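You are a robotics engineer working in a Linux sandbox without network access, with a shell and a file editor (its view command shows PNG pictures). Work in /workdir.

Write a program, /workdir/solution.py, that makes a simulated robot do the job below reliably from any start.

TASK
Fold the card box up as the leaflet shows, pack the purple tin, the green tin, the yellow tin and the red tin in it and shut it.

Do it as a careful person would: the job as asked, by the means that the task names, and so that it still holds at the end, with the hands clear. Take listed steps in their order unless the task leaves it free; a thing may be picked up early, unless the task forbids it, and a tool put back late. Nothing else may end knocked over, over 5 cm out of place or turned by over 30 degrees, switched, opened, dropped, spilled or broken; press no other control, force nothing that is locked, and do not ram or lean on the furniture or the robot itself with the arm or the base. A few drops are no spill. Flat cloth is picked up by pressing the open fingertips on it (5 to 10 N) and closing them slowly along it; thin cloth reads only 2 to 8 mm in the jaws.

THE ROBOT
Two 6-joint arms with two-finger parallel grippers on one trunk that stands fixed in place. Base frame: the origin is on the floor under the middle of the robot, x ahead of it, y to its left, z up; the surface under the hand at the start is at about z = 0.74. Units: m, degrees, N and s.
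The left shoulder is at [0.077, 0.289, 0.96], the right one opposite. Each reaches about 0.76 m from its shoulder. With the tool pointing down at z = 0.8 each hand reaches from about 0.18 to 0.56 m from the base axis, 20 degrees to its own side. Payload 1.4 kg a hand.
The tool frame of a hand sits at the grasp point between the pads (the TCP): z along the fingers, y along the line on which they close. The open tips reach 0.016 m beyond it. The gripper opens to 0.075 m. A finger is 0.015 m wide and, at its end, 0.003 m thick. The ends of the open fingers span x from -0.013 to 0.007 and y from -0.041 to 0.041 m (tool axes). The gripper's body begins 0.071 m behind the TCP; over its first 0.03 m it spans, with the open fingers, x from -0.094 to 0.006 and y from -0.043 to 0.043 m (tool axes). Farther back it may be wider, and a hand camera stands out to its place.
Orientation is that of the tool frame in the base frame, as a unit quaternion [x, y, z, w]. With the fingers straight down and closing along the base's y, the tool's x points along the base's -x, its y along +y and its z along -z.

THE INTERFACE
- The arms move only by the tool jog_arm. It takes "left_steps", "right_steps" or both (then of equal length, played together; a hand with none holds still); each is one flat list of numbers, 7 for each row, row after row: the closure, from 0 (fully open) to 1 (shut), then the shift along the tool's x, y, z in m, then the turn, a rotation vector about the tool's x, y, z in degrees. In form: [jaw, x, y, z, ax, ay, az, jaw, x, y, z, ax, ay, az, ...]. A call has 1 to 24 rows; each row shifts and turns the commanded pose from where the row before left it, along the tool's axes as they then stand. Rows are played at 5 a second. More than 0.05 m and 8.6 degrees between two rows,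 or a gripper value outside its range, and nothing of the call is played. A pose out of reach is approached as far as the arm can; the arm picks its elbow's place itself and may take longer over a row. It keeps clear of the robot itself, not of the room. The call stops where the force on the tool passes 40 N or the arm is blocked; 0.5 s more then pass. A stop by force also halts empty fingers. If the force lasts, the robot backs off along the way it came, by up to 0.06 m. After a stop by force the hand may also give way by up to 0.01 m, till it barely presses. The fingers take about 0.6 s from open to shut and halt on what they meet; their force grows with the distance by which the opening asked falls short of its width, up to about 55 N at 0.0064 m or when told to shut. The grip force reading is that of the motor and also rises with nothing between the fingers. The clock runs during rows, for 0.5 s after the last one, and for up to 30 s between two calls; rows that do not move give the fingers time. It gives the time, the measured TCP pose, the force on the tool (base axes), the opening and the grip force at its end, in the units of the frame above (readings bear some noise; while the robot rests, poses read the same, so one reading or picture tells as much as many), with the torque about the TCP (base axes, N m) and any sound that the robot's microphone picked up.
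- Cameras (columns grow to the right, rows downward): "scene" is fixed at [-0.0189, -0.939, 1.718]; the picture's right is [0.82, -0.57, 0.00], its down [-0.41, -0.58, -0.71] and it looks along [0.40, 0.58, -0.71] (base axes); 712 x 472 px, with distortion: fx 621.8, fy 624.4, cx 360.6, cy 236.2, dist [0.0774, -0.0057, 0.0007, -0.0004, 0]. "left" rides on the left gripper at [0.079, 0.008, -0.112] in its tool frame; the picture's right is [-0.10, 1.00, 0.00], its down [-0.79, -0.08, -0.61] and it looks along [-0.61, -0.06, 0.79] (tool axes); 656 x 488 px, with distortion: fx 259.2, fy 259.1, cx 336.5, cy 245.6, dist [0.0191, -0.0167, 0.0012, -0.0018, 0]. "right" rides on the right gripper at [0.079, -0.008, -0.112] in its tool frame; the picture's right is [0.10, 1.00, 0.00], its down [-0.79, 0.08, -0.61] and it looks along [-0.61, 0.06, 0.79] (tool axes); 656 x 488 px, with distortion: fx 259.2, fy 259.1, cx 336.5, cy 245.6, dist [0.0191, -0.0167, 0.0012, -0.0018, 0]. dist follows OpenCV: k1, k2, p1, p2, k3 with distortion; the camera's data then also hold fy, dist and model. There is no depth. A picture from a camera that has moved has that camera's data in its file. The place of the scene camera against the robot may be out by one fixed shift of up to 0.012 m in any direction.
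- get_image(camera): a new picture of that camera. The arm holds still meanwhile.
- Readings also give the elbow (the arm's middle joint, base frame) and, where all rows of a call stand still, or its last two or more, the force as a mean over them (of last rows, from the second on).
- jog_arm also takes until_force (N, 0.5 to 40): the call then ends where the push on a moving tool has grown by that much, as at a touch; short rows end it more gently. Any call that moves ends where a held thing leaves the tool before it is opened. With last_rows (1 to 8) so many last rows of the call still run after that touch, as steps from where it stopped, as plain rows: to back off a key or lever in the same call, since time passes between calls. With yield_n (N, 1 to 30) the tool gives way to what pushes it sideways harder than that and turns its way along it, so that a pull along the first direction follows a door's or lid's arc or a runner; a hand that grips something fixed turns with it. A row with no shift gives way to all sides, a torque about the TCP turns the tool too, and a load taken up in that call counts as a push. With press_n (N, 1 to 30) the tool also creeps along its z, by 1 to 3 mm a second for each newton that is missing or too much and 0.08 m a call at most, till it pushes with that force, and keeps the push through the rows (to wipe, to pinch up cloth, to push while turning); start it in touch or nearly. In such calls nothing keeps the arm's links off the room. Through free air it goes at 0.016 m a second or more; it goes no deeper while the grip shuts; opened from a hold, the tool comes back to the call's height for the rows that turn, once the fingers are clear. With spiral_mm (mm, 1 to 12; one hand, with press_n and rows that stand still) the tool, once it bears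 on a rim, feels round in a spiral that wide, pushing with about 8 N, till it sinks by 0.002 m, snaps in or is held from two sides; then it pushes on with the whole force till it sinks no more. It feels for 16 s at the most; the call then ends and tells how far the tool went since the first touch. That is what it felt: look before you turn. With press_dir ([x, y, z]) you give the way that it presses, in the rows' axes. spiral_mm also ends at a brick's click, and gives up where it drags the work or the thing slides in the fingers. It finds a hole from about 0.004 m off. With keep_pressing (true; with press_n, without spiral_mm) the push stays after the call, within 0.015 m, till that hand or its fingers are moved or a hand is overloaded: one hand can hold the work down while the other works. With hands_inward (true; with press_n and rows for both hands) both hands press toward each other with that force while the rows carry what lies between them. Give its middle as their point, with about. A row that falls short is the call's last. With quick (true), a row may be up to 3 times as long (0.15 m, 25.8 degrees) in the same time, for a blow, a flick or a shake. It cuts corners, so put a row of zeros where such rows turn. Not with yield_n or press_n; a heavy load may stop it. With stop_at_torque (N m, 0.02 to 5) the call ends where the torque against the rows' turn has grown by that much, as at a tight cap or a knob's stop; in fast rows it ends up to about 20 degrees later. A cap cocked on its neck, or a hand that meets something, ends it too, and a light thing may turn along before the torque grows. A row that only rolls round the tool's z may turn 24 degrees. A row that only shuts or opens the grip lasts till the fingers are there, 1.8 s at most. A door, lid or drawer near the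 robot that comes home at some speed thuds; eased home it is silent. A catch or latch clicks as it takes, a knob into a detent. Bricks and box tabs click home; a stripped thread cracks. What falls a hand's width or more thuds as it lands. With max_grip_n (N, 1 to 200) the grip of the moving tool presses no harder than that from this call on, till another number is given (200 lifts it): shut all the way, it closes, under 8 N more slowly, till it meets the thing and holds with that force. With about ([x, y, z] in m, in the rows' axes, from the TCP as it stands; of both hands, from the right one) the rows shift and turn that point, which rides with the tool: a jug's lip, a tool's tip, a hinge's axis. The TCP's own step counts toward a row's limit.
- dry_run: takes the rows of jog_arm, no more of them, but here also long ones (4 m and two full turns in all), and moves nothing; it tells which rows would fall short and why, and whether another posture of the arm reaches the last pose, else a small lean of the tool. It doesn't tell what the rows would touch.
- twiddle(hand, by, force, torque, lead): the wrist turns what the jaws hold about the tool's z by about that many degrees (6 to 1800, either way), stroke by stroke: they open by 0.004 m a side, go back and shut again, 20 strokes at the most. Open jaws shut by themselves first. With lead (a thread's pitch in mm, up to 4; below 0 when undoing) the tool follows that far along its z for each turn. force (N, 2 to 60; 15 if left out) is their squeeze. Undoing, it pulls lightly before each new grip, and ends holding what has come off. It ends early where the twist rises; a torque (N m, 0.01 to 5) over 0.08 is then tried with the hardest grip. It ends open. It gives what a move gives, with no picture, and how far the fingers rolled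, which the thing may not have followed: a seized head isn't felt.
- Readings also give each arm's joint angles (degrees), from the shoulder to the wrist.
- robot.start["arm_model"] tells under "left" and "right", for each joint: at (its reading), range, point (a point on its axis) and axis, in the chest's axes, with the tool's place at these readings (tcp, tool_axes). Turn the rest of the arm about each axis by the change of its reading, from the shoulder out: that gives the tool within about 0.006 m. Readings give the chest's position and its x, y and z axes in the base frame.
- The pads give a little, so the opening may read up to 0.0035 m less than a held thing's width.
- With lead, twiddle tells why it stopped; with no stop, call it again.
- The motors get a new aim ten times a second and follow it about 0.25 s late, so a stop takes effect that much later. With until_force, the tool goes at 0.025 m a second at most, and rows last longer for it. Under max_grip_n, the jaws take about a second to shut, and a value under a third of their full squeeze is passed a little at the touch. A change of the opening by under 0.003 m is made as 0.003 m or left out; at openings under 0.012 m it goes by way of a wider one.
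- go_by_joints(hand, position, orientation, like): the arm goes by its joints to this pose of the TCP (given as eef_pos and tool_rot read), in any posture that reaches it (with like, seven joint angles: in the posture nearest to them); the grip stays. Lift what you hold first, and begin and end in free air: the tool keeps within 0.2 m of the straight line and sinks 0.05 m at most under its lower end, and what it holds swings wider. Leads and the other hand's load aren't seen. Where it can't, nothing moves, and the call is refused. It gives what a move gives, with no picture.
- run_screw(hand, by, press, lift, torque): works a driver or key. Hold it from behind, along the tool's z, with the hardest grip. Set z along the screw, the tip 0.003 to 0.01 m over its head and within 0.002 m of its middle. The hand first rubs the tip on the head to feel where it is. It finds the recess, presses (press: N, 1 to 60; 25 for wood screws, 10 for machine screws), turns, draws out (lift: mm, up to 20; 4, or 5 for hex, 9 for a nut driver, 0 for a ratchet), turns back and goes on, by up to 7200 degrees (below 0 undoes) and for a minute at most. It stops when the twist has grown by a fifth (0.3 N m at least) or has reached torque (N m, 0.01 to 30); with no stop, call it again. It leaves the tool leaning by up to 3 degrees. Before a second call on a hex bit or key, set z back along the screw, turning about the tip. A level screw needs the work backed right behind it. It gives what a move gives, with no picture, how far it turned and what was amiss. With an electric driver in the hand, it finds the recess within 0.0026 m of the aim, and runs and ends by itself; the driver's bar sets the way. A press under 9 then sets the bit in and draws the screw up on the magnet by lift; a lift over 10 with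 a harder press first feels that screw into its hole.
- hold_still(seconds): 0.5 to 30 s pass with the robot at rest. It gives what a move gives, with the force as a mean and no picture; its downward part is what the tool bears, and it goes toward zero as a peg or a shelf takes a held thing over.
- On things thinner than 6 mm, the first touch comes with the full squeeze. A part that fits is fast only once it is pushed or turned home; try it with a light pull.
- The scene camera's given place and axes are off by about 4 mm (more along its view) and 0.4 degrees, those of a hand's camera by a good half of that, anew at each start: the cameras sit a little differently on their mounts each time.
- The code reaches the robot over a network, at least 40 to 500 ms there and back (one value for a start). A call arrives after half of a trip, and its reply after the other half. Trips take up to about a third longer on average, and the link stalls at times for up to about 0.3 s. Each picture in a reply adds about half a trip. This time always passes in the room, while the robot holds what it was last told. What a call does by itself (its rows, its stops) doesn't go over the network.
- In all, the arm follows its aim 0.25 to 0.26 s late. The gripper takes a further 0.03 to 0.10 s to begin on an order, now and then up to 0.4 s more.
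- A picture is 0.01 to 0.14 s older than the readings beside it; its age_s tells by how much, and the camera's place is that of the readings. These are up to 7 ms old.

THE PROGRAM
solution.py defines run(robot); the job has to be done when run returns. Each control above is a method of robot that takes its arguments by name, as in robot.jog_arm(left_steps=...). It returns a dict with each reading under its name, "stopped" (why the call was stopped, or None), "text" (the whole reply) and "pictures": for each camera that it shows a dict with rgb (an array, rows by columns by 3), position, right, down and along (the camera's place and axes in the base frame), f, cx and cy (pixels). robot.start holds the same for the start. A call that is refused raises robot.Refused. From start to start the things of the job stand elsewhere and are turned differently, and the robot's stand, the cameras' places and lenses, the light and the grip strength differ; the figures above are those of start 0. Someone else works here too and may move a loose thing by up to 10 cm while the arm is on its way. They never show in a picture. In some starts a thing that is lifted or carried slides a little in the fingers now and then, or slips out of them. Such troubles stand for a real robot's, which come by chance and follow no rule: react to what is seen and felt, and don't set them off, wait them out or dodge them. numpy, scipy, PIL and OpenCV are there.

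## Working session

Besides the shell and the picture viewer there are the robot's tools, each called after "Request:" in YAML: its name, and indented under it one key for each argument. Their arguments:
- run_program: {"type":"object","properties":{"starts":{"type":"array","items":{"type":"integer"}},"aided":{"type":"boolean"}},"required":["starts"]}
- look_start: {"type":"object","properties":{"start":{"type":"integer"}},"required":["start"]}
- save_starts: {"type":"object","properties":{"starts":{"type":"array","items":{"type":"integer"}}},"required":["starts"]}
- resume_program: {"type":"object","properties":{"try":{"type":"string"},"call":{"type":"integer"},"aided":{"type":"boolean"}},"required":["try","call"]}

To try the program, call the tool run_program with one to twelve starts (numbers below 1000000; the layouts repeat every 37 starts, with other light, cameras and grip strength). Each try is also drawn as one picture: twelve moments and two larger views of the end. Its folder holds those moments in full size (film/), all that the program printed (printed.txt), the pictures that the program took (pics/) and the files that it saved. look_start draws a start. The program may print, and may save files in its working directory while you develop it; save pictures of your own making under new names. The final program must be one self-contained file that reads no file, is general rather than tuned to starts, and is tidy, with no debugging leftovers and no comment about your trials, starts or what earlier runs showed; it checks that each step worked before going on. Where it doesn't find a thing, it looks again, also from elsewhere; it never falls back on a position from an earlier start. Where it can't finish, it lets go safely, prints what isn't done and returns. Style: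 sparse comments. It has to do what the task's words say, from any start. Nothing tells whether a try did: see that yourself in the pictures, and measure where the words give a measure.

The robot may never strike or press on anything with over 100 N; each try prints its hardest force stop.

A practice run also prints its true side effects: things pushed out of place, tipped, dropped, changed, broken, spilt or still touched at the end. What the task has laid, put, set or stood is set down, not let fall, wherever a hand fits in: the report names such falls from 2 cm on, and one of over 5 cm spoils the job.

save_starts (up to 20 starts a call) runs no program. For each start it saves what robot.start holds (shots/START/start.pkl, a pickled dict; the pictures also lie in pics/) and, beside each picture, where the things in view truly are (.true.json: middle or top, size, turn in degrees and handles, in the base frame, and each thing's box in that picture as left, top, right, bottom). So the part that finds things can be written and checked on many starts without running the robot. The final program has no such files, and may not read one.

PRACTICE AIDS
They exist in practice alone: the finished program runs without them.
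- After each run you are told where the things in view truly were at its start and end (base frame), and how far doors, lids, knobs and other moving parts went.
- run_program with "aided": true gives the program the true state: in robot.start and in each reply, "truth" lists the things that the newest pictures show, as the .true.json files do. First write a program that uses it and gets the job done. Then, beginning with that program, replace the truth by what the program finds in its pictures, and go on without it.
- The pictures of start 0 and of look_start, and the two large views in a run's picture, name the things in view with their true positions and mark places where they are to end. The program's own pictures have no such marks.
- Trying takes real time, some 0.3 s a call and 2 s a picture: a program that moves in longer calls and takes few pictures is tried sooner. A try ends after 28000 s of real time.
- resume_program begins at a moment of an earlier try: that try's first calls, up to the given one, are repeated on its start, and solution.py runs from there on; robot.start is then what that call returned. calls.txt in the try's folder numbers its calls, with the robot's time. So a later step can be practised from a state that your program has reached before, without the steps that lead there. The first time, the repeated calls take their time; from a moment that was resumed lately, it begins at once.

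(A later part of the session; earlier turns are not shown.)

View /workdir/tmp/m.png

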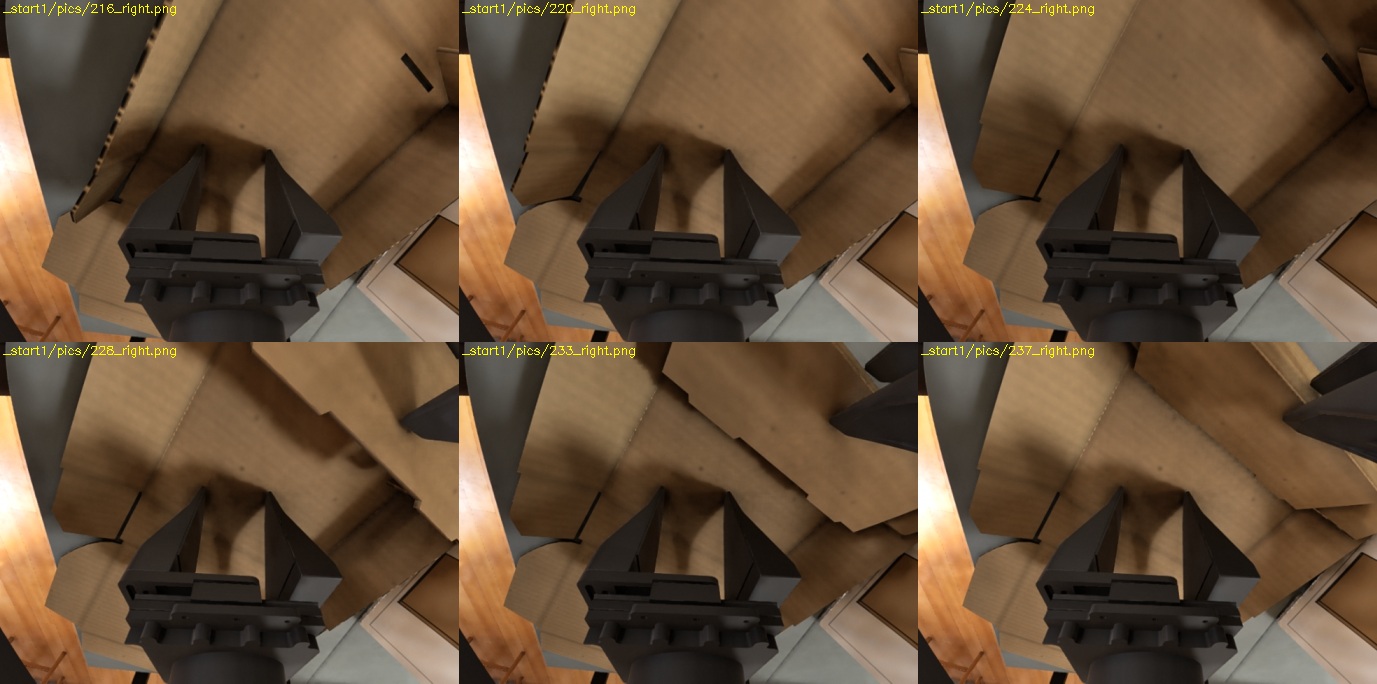

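```bash
cd /workdir; wc -l src/*.py; ls runs | tail -5
```

```text
  184 src/a_kin.py
   78 src/b_box.py
   78 src/c_see.py
  285 src/d_rig.py
  261 src/e_acts.py
   81 src/x_exp.py
  967 total
035_start1
036_start1
037_start1
038_start1
039_start1
```

```bash
cd /workdir; cat src/a_kin.py src/b_box.py
```

```text
"""Folds the card box, packs the four tins and shuts the lid. Lengths are in mm, angles in degrees."""
from collections import namedtuple

import cv2
import numpy as np
from scipy.optimize import least_squares
from scipy.spatial.distance import cdist
from scipy.spatial.transform import Rotation

HANDS = ('left', 'right')
OTHER = {'left': 'right', 'right': 'left'}
SIDE = {'left': 1, 'right': -1}
TABLE = 740.0


class Trouble(Exception):
    pass


# Poses are 4 x 4 matrices; most of these functions also take stacks of them.

def sin(a):
    return np.sin(np.radians(a))


def cos(a):
    return np.cos(np.radians(a))


def atan(y, x):
    return np.degrees(np.arctan2(y, x))


def shift(x=0.0, y=0.0, z=0.0):
    p = np.stack(np.broadcast_arrays(x, y, z), -1)
    T = np.tile(np.eye(4), p.shape[:-1] + (1, 1))
    T[..., :3, 3] = p
    return T


def turn(i, j, angle):
    T = np.tile(np.eye(4), np.shape(angle) + (1, 1))
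    T[..., i, i] = T[..., j, j] = cos(angle)
    T[..., j, i], T[..., i, j] = sin(angle), -sin(angle)
    return T


def rx(angle):
    return turn(1, 2, angle)


def ry(angle):
    return turn(2, 0, angle)


def rz(angle):
    return turn(0, 1, angle)


inv, norm = np.linalg.inv, np.linalg.norm


def frame(R, p):
    T = shift(*p)
    T[:3, :3] = R
    return T


def twist(v):
    return frame(Rotation.from_rotvec(v[3:], degrees=True).as_matrix(), v[:3])


def untwist(T):
    return np.r_[T[:3, 3], Rotation.from_matrix(T[:3, :3]).as_rotvec(degrees=True)]


def apply(T, points):
    points = np.asarray(points, float)
    out = np.atleast_2d(points) @ np.swapaxes(T[..., :3, :3], -1, -2) + T[..., None, :3, 3]
    return out[..., 0, :] if points.ndim == 1 else out


def flatten(T):
    return shift(T[0, 3], T[1, 3], TABLE) @ rz(atan(T[1, 0], T[0, 0]))


def grid(*axes):
    """All combinations of the values, one column for each axis."""
    return [a.reshape(-1, 1) for a in np.meshgrid(*axes, indexing='ij')]


DOWN = ry(180)


def ori(roll=0, tilt=0, toward=0):
    """Fingers down, rolled about the vertical, then the tips leaned by tilt toward a heading."""
    return rz(toward) @ ry(-tilt) @ rz(roll - toward) @ DOWN


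# The arms. Joint angles are in the right arm's sense for both.

UPPER, FORE, FORE_BEND, WRIST = 264.0, np.hypot(245, 60), atan(60, 245), 74.0
TOOL = ry(90) @ shift(43.9, 0, 166.3)
LOWEST = np.array([-148, -88, 2, -88, -88, -118])
HIGHEST = np.array([148, 118, 175, 88, 88, 118])
STIFFNESS = np.array([5760.0, 6110, 4890, 244, 244, 192])
STICTION = np.array([0.08, 0.2, 0.1, 0.4, 0.42, 0.5])
FLEX = np.array([0.25, 0.38, 0.38, 0.18, 0.18, 0.05])
GAPE = 75.0
TIP = np.array([0, 0, 16.0])


def shoulder(hand):
    return shift(60, 300 * SIDE[hand], 960)


def chain(hand, q):
    """The frame of each joint, and the tool's."""
    q = np.moveaxis(q, -1, 0)
    frames = [shoulder(hand) @ rz(q[0])]
    for link in (shift(20) @ ry(q[1]), shift(z=UPPER) @ ry(q[2]), shift(-60, 0, 245) @ ry(q[3] - 90),
                 shift(WRIST) @ rz(-q[4]), rx(q[5]), TOOL):
        frames.append(frames[-1] @ link)
    return frames


def fk(hand, q):
    return chain(hand, q)[-1]


def ik(hand, T):
    """Joint angles for a tool pose, and how far the wrist is within full stretch."""
    hub = inv(shoulder(hand)) @ T @ inv(TOOL)
    x, y, z = np.moveaxis(hub[..., :3, 3], -1, 0)
    yaw = atan(y, x)
    M = rz(-yaw) @ hub
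    pitch = (atan(-M[..., 2, 0], M[..., 0, 0]) + 90) % 360 - 90
    swing = -np.degrees(np.arcsin(np.clip(M[..., 1, 0], -1, 1)))
    M = rz(swing) @ ry(-pitch) @ M
    r, z = np.hypot(x, y) - 20 - WRIST * cos(pitch), z + WRIST * sin(pitch)
    bend = np.degrees(np.arccos(np.clip((r * r + z * z - UPPER ** 2 - FORE ** 2) / (2 * UPPER * FORE), -1, 1)))
    lift, elbow = atan(r, z) - atan(FORE * sin(bend), UPPER + FORE * cos(bend)), bend + FORE_BEND
    q = np.stack([yaw, lift, elbow, pitch + 90 - lift - elbow, swing, atan(M[..., 2, 1], M[..., 1, 1])], -1)
    return q, UPPER + FORE - np.hypot(r, z)


def compliance(hand, q, point):
    """How far each joint yields for each newton along x, y and z at a point of the tool."""
    frames = chain(hand, q)
    place = (frames[-1] @ shift(*np.moveaxis(point, -1, 0)))[..., :3, 3]
    levers = [sign * np.cross(F[..., :3, axis], place - F[..., :3, 3])
              for F, axis, sign in zip(frames, (2, 1, 1, 1, 2, 0), (1, 1, 1, 1, -1, 1))]
    return np.stack(levers, -2) / STIFFNESS[:, None]


def tool_pose(reply, hand):
    return frame(Rotation.from_quat(reply[hand + '_tool_rot']).as_matrix(), np.multiply(reply[hand + '_eef_pos'], 1000))


def camera_pose(picture):
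    u, _, v = np.linalg.svd(np.array([picture['right'], picture['down'], picture['along']], float).T)
    return frame(u @ v, np.multiply(picture['position'], 1000))


# A hand as balls: x, y, z, radius, and with which finger (-1, 0, 1) the ball moves.
FINGER = [(14, 1.8, (5, -1, -6)), (8, 2.5, (4.5, -4, -12)), (0, 3.2, (4, -7, -18)), (-9, 4.5, (2.5, -12, -26)),
          (-20, 6, (1, -12, -24, -36)), (-33, 8.5, (-1.5, -18, -34, -50)), (-52, 12, (-5, -28, -51, -74))]
BALLS = np.array([(x, s * r, z, r, s) for z, r, xs in FINGER for x in xs for s in (-1, 1)]
                 + [(x, y, -72, 14, 0) for x in (-7, -44, -81) for y in (-30, 0, 30)]
                 + [(-44, 0, z, 31, 0) for z in (-105, -135, -166)] + [(79, 0, -125, 22, 0), (35, 0, -115, 18, 0)])
RADII = np.r_[BALLS[:, 3], [42] * 3, [40] * 7]
FROM_TIP = np.r_[norm(BALLS[:, [0, 2]] - TIP[[0, 2]], axis=1), [200] * 10]
BULKY = RADII > 8
ON_FINGER = np.r_[BALLS[:, 4] != 0, [False] * 10]


def balls(hand, q, width):
    frames = chain(hand, q)
    tool = frames[-1]
    spread = (np.asarray(width)[..., None] / 2 * BALLS[:, 4])[..., None] * tool[..., None, :3, 1]
    wrist = apply(frames[3], [(WRIST, 0, 50), (35, 0, 50), (0, 0, 0)])
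    fore = apply(frames[2], [(-60, 0, z) for z in (200, 150, 100, 50)] + [(0, 0, 0)])
    upper = apply(frames[1], [(0, 0, 200), (0, 0, 130)])
    return np.concatenate([apply(tool, BALLS[:, :3]) + spread, wrist, fore, upper], -2)


# The blank lying flat: origin under the middle of the base, y toward the front wall, card from z = 0 to 3.

Panel = namedtuple('Panel', 'parent hinge heading outline')
CARD, WALL, TIN_RADIUS, TIN_HEIGHT = 3.0, 86.5, 27.5, 20.0


def mirrored(half):
    return half + [(-x, y) for x, y in reversed(half)]


def blank():
    panels = {
        'base': Panel(None, (0, 0), 0, mirrored([(86.5, -86.5), (86.5, 86.5)])),
        'front': Panel('base', (0, 86.5), 90, mirrored([(88, 86.5), (88, 137.5)])),
        'top': Panel('front', (0, 137.5), 90, mirrored([(83, 137.5), (83, 144.4)])),
        'inner': Panel('top', (0, 144.4), 90, mirrored([(82, 144.4), (80.5, 194.5)])),
        'back': Panel('base', (0, -86.5), -90, mirrored([(88, -137.7), (88, -86.5)])),
        'lid': Panel('back', (0, -137.7), -90, mirrored([(81.7, -301), (81.7, -137.7)])),
        'tuck': Panel('lid', (0, -301), -90, mirrored([(65, -344.5), (76, -301)]))}
    ear = [(89.5, 83.2), (135.7, 83.2), (135.7, 124), (125.5, 143.4), (89.5, 143.4)]
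    wing = [(81.7, -294.5), (124.3, -279.5), (124.3, -191), (120, -183), (113, -170), (104, -159), (93, -149), (81.7, -144)]
    for s, end in ((-1, 'near '), (1, 'far ')):
        heading = 90 - 90 * s
        for name, parent, hinge, out, outline in (
                ('side', 'base', (86.5, 0), heading, [(86.5, -83.5), (137.7, -83.5), (137.7, 83.5), (86.5, 83.5)]),
                ('front ear', end + 'side', (112.6, 83.2), 90, ear),
                ('back ear', end + 'side', (112.6, -83.2), -90, [(x, -y) for x, y in reversed(ear)]),
                ('wing', 'lid', (81.7, -235), heading, wing)):
            panels[end + name] = Panel(parent, (s * hinge[0], hinge[1]), out, [(s * x, y) for x, y in outline[::s]])
    return panels


PANELS = blank()
CREASES = {name: shift(*p.hinge, CARD / 2) @ rz(p.heading) for name, p in PANELS.items()}
LENGTHS = {name: apply(inv(CREASES[name]), np.c_[p.outline, np.zeros(len(p.outline))])[:, 0].max() for name, p in PANELS.items()}
Solid = namedtuple('Solid', 'pose half rounding')


class Box:
    def __init__(self, pose, angles=None):
        self.pose = pose
        self.angles = {name: 0.0 for name in PANELS} | (angles or {})

    def but(self, angles):
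        return Box(self.pose, self.angles | angles)

    def panel(self, name):
        """Takes a panel's points from the flat blank to where they are now."""
        if name is None:
            return self.pose
        return self.crease(name) @ ry(-np.asarray(self.angles[name])) @ inv(CREASES[name])

    def crease(self, name):
        """On the crease: x outward in the plane of the panel it hangs on, z to the side that it folds to."""
        return self.panel(PANELS[name].parent) @ CREASES[name]

    def solids(self):
        out = {}
        for name, panel in PANELS.items():
            low, high = np.min(panel.outline, 0), np.max(panel.outline, 0)
            out[name] = Solid(self.panel(name) @ shift(*(low + high) / 2, CARD / 2), np.r_[high - low, CARD] / 2, 0)
        return out


def distance(solid, points):
    d = np.abs(apply(inv(solid.pose), points)) - solid.half
    across = np.hypot(np.maximum(d[..., 0], 0), np.maximum(d[..., 1], 0)) - solid.rounding
    return np.hypot(np.maximum(across, 0), np.maximum(d[..., 2], 0)) + np.minimum(np.maximum(across, d[..., 2]), 0)


def tin_solid(place):
    return Solid(shift(*place[:2], place[2] + TIN_HEIGHT / 2), np.array([0, 0, TIN_HEIGHT / 2]), TIN_RADIUS)


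BOARD = Solid(shift(0, 0, 858), np.array([165, 480, 40]), 0)
FIXTURES = {'table': Solid(shift(400, 0, TABLE - 100), np.array([2000, 2000, 100]), 0), 'board': BOARD._replace(half=BOARD.half - [20, 0, 0])}
```

```bash
cd /workdir; cat src/d_rig.py
```

```text
# Spread of what is calibrated: joint offsets, the camera's mount, the arm's foot.
CAL_SPREAD = np.r_[[3.5] * 6, [1.5] * 3, [0.23] * 3, [4] * 3, [0.57] * 3]
Step = namedtuple('Step', 'pose width force point', defaults=(None, np.zeros(3), TIP))


class Arm:
    """One arm's readings, and the model that turns them into true poses."""

    def __init__(self, hand, reply):
        self.hand, self.cal = hand, np.zeros(18)
        self.sag, self.way = np.zeros(6), np.zeros(6)
        self.read(reply)
        self.resync()
        self.gape = GAPE
        self.mount = inv(self.command) @ camera_pose(reply['pictures'][hand])

    def read(self, reply):
        self.q = ik(self.hand, tool_pose(reply, self.hand))[0]
        self.force = -np.array(reply.get(self.hand + '_mean force', reply[self.hand + '_wrist_force']))
        self.width = reply[self.hand + '_grip_width'] * 1000
        self.squeeze = reply[self.hand + '_gripper_force']

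    def resync(self):
        self.command, self.aim = fk(self.hand, self.q), self.q - self.sag

    def foot(self, cal):
        return shoulder(self.hand) @ twist(cal[12:]) @ inv(shoulder(self.hand))

    def true(self, q, cal=None):
        cal = self.cal if cal is None else cal
        return self.foot(cal) @ fk(self.hand, q + cal[:6])

    def camera(self, q, cal=None):
        cal = self.cal if cal is None else cal
        return self.true(q, cal) @ self.mount @ twist(cal[6:12])

    def solve(self, T):
        q, slack = ik(self.hand, inv(self.foot(self.cal)) @ T)
        return q - self.cal[:6], slack

    def balls(self, q, width):
        return apply(self.foot(self.cal), balls(self.hand, q + self.cal[:6], width))

    @property
    def strain(self):
        return ik(self.hand, self.command)[0] - self.sag - self.q

    @property
    def links(self):
        """Joint angles with the flex that lies beyond the encoders."""
        return self.q - FLEX * (self.strain - np.clip(self.strain, -STICTION, STICTION))

    @property
    def pose(self):
        return self.true(self.links)

    @property
    def goal(self):
        return self.true(self.aim)

    def felt(self, point=TIP):
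        """Force that the hand exerts at a point of the tool, from how far the joints lag."""
        weight = 1 / (STICTION + 0.1)
        return np.linalg.lstsq(compliance(self.hand, self.q, point) * weight[:, None], self.strain * weight, rcond=None)[0]

    def loaded(self, q, force, point):
        """The joint command under which the arm stands at q and exerts the force."""
        return q + self.sag + (1 + FLEX) * (compliance(self.hand, q, point) @ np.asarray(force, float)[..., None])[..., 0]

    def rows(self, step):
        q = self.solve(step.pose)[0]
        self.way = np.clip(self.way + (q - self.aim) / (0.5 * STICTION), -1, 1)
        self.aim, self.gape = q, self.gape if step.width is None else float(np.clip(step.width, 0, GAPE))
        target = fk(self.hand, self.loaded(q, step.force, step.point) + 0.7 * self.way * STICTION)
        change = untwist(inv(self.command) @ target)
        rows = []
        for left in range(1 + int(max(norm(change[:3]) / 45, norm(change[3:]) / 8.4)), 0, -1):
            change = untwist(inv(self.command) @ target) / left
            self.command = self.command @ twist(change)
            rows.append([1 - self.gape / GAPE, *change[:3] / 1000, *change[3:]])
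        return rows


def between(A, B, pace=25.0, point=TIP):
    """Poses that take a point of the tool along a straight line from A to B."""
    change = untwist(inv(A @ shift(*point)) @ B @ shift(*point))
    count = 1 + int(max(norm(change[:3]) / pace, norm(change[3:]) / 7))
    return [A @ shift(*point) @ twist(change * (i + 1) / count) @ shift(*-point) for i in range(count)]


def apart(ours, theirs):
    radii = [np.resize(RADII[BULKY], bulk.shape[2]) for bulk in (ours, theirs)]
    reach = radii[0][:, None] + radii[1] + 6
    return np.array([[min((cdist(a[k], b[k]) - reach).min() for k in (0, 1)) for b in theirs] for a in ours]) / 20


def rows_of(conditions, rows, count):
    return {key: value[rows] if np.ndim(value) > 1 and len(value) == count else value for key, value in conditions.items()}


def merit(score, cost):
    return np.minimum(score, 1) + 0.2 * score - cost - 10 * (score < 0.1)


def shortlist(score, cost, count):
    order = np.argsort(-merit(score, np.ravel(cost)))
    return order[score[order] > 0.05][:count]


class Rig:
    """Both arms, what stands around them, and moves that keep clear of it."""

    def __init__(self, robot):
        self.robot = robot
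        self.arms = {hand: Arm(hand, robot.start) for hand in HANDS}
        self.box, self.tins, self.fixtures = None, {}, dict(FIXTURES)
        self.views, self.heard, self.busy = [], '', set()
        self.calls = 0

    def call(self, name, **args):
        self.calls += 1
        reply = getattr(self.robot, name)(**args)
        if 'left_eef_pos' in reply:
            for arm in self.arms.values():
                arm.read(reply)
        return reply

    def picture(self, camera):
        reply = self.call('get_image', camera=camera)
        self.note(reply)
        return reply['pictures'][camera]

    def play(self, hand, steps, **options):
        arm = self.arms[hand]
        rows = [row for step in steps for row in arm.rows(step)]
        for i in range(0, len(rows), 24):
            reply = self.call('jog_arm', **{hand + '_steps': np.ravel(rows[i:i + 24]).tolist()}, **options)
            self.text = reply['text']
            if reply['stopped'] or 'out of reach' in reply['text']:
                print('STOP', hand, reply['stopped'] or [l for l in self.text.split('\n') if 'out of reach' in l][0])
                arm.resync()
                return False
        return True

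    def move(self, hand, pose, width=None, force=np.zeros(3), point=TIP, pace=25.0, rest=1, **options):
        poses = between(self.arms[hand].goal, pose, pace, point)
        return self.play(hand, [Step(T, width, force, point) for T in poses + [pose] * rest], **options)

    def rate(self, hand, poses, width, force=None, point=TIP, box=None, touch=()):
        """For each row of poses: 1 or more if all are in easy reach and well clear, below 0 if not possible."""
        arm = self.arms[hand]
        q, slack = arm.solve(poses)
        pushed = q if force is None else arm.loaded(q, force, point)
        room = np.minimum(np.minimum(q, pushed) - LOWEST, HIGHEST - np.maximum(q, pushed)).min(-1)
        bend = np.minimum(q, pushed)[..., 2] - FORE_BEND
        score = np.minimum(np.minimum(room / 8, np.minimum(slack, bend - 12) / 10), 1.5).min(-1)
        live = score > 0
        if live.any():
            width = np.broadcast_to(width, slack.shape)[live]
            clear = self.clearance(arm.balls(q[live], width), box or self.box, touch)
            trunk = (distance(BOARD, balls(hand, pushed[live], width)) - RADII - 7).min(-1) / 12
            score[live] = np.minimum(score[live], np.minimum(clear, trunk).min(-1))
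        return score

    def clearance(self, centres, box, touch):
        need = np.minimum(0.2 * FROM_TIP, 20)
        solids = self.fixtures | {name: tin_solid(place) for name, place in self.tins.items()} | box.solids()
        score = np.full(centres.shape[:-2], 1.5)
        for name, solid in solids.items():
            gap = distance(solid, centres) - RADII
            if name in touch:
                gap = np.where(ON_FINGER, np.inf, gap / need)
            elif name == 'table':
                gap = np.where(FROM_TIP > 15, gap / need, np.inf)
            else:
                gap = gap / (need + 4)
            score = np.minimum(score, gap.min(-1))
        return score

    def bulk(self, hand, poses, width, force=None, point=TIP, **_):
        """For each row of poses, the arm's larger balls where they truly are and where the robot is told to put them."""
        arm = self.arms[hand]
        q = arm.solve(poses)[0]
        told = balls(hand, q if force is None else arm.loaded(q, force, point), width)
        return np.stack([arm.balls(q, width), told], 1)[..., BULKY, :].reshape(len(poses), 2, -1, 3)

    def room(self, hand, bulk):
        other = self.arms[OTHER[hand]]
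        return apart(bulk, self.bulk(other.hand, other.pose[None, None], other.width))[:, 0]

    def choose(self, hand, poses, width, cost, what, **conditions):
        """The best row of poses; the other hand makes way unless it is busy."""
        score = self.rate(hand, poses, width, **conditions)
        short = shortlist(score, cost, 80)
        if len(short):
            room = self.room(hand, self.bulk(hand, poses[short], **rows_of(dict(conditions, width=width), short, len(poses))))
            score = np.minimum(score[short], room + (1 if what != 'move' and OTHER[hand] not in self.busy else 0) * np.clip(1 - room, 0.3, None))
            best = np.argmax(merit(score, np.ravel(cost)[short]))
            if what != 'move' or score[best] < 0.5: print('  plan', what, hand, 'score %.2f of %.2f' % (score[best], score.max()))
            if score[best] > 0.05:
                if what != 'move' and room[best] < 1 and OTHER[hand] not in self.busy:
                    self.park(OTHER[hand])
                return short[best]
        raise Trouble(f'found no way for the {hand} hand to {what}')

    def go(self, hand, pose, width=None):
        """Goes through free air; the other hand makes way if it has to."""
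        if OTHER[hand] not in self.busy and self.room(hand, self.bulk(hand, pose[None, None], GAPE))[0] < 0.5:
            self.park(OTHER[hand])
        try:
            poses = self.route(hand, pose, width)
        except Trouble:
            if OTHER[hand] in self.busy:
                raise
            self.park(OTHER[hand])
            poses = self.route(hand, pose, width)
        self.travel(hand, poses, width)

    def park(self, hand):
        self.travel(hand, self.route(hand, shift(280, 330 * SIDE[hand], 960) @ DOWN))

    def travel(self, hand, poses, width=None):
        arm = self.arms[hand]
        if not self.play(hand, [Step(T, width) for T in poses + poses[-1:] * 2]):
            raise Trouble(f'the {hand} arm was stopped on its way')
        arm.sag += 0.5 * np.clip(arm.aim - arm.q, -2, 2)

    def route(self, hand, pose, width=None):
        """A way by raised or withdrawn poses where the straight one is not clear."""
        arm = self.arms[hand]
        width = arm.gape if width is None else width
        rise, fall, aside, back = grid([0, 40, 90, 150], [0, 40, 90, 150], [0, 90 * SIDE[hand]], [0, -50, 50])
        vias = [shift(back * (h > 0), aside * (h > 0), h) @ T for T, h in ((arm.goal, rise), (pose, fall))]
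        knots = [np.broadcast_to(q, (len(rise), 1, 6)) for q in
                 (arm.aim, arm.solve(vias[0])[0], arm.solve(vias[1])[0], arm.solve(pose)[0])]
        legs = [a + (b - a) * np.linspace(0, 1, n + 1)[1:, None] for a, b, n in zip(knots, knots[1:], (4, 10, 4))]
        path = np.clip(np.concatenate(legs, 1), LOWEST + 9, HIGHEST - 9)[:, :-1]
        cost = (rise + fall + abs(aside) + abs(back)) / 1500
        best = self.choose(hand, arm.true(path), max(width, arm.width), cost, 'move')
        knots = np.vstack([arm.aim, path[best, [3, 13]], knots[3][0]])
        poses = []
        for a, b in zip(knots, knots[1:]):
            count = len(between(arm.true(a), arm.true(b), 35)) if norm(b - a) > 0.5 else 0
            poses += [arm.true(a + (b - a) * (i + 1) / count) for i in range(count)]
        return poses or [pose]

    def land(self, hand, pose, point=TIP):
        """Lowers the hand till it touches; tells how much higher than in the pose that was."""
        arm = self.arms[hand]
        self.move(hand, shift(z=7) @ pose, pace=10, rest=2)
        free = arm.force[2]
        for height in (3.5, 1.5, -0.5, -2.5, -5, -8, -12, -17):
            self.move(hand, shift(z=height) @ pose, rest=2)
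            if arm.force[2] < free - 3.5:
                rise = apply(arm.pose, point)[2] - apply(pose, point)[2]
                print('  land', hand, height, 'F %.1f -> %.1f rise %.1f' % (free, arm.force[2], rise), (apply(arm.pose, point) - apply(pose, point))[:2].round(1))
                return rise
        raise Trouble(f'the {hand} hand felt nothing under it')

    def survey(self, hand):
        arm, pic = self.arms[hand], self.picture(hand)
        fit = fit_flat(pic, inv(arm.camera(arm.q)) @ self.box.pose)
        if fit and fit[1] > 60:
            self.views.append((hand, arm.q.copy(), fit[0], fit[3]))
            self.adjust()
        return fit

    def adjust(self):
        weights = [np.linalg.cholesky(inv(v[3] + np.diag([1.0] * 3 + [0.17 ** 2] * 3))).T for v in self.views]

        def residual(z):
            cal = dict(zip(HANDS, z[:36].reshape(2, 18)))
            out = [z[:36] / np.tile(CAL_SPREAD, 2)]
            for (hand, q, V, _), W in zip(self.views, weights):
                out.append(W @ untwist(inv(self.arms[hand].camera(q, cal[hand])) @ shift(z[36], z[37], TABLE) @ rz(z[38]) @ inv(V)))
            return np.concatenate(out)

        B = self.box.pose
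        guess = np.concatenate([self.arms[h].cal for h in HANDS] + [[B[0, 3], B[1, 3], atan(B[1, 0], B[0, 0])]])
        z = least_squares(residual, guess, loss='soft_l1', f_scale=2.0, x_scale=np.r_[CAL_SPREAD, CAL_SPREAD, 5, 5, 1], max_nfev=8).x
        for hand, cal in zip(HANDS, z[:36].reshape(2, 18)):
            self.arms[hand].cal = cal
        self.box.pose = shift(z[36], z[37], TABLE) @ rz(z[38])
```

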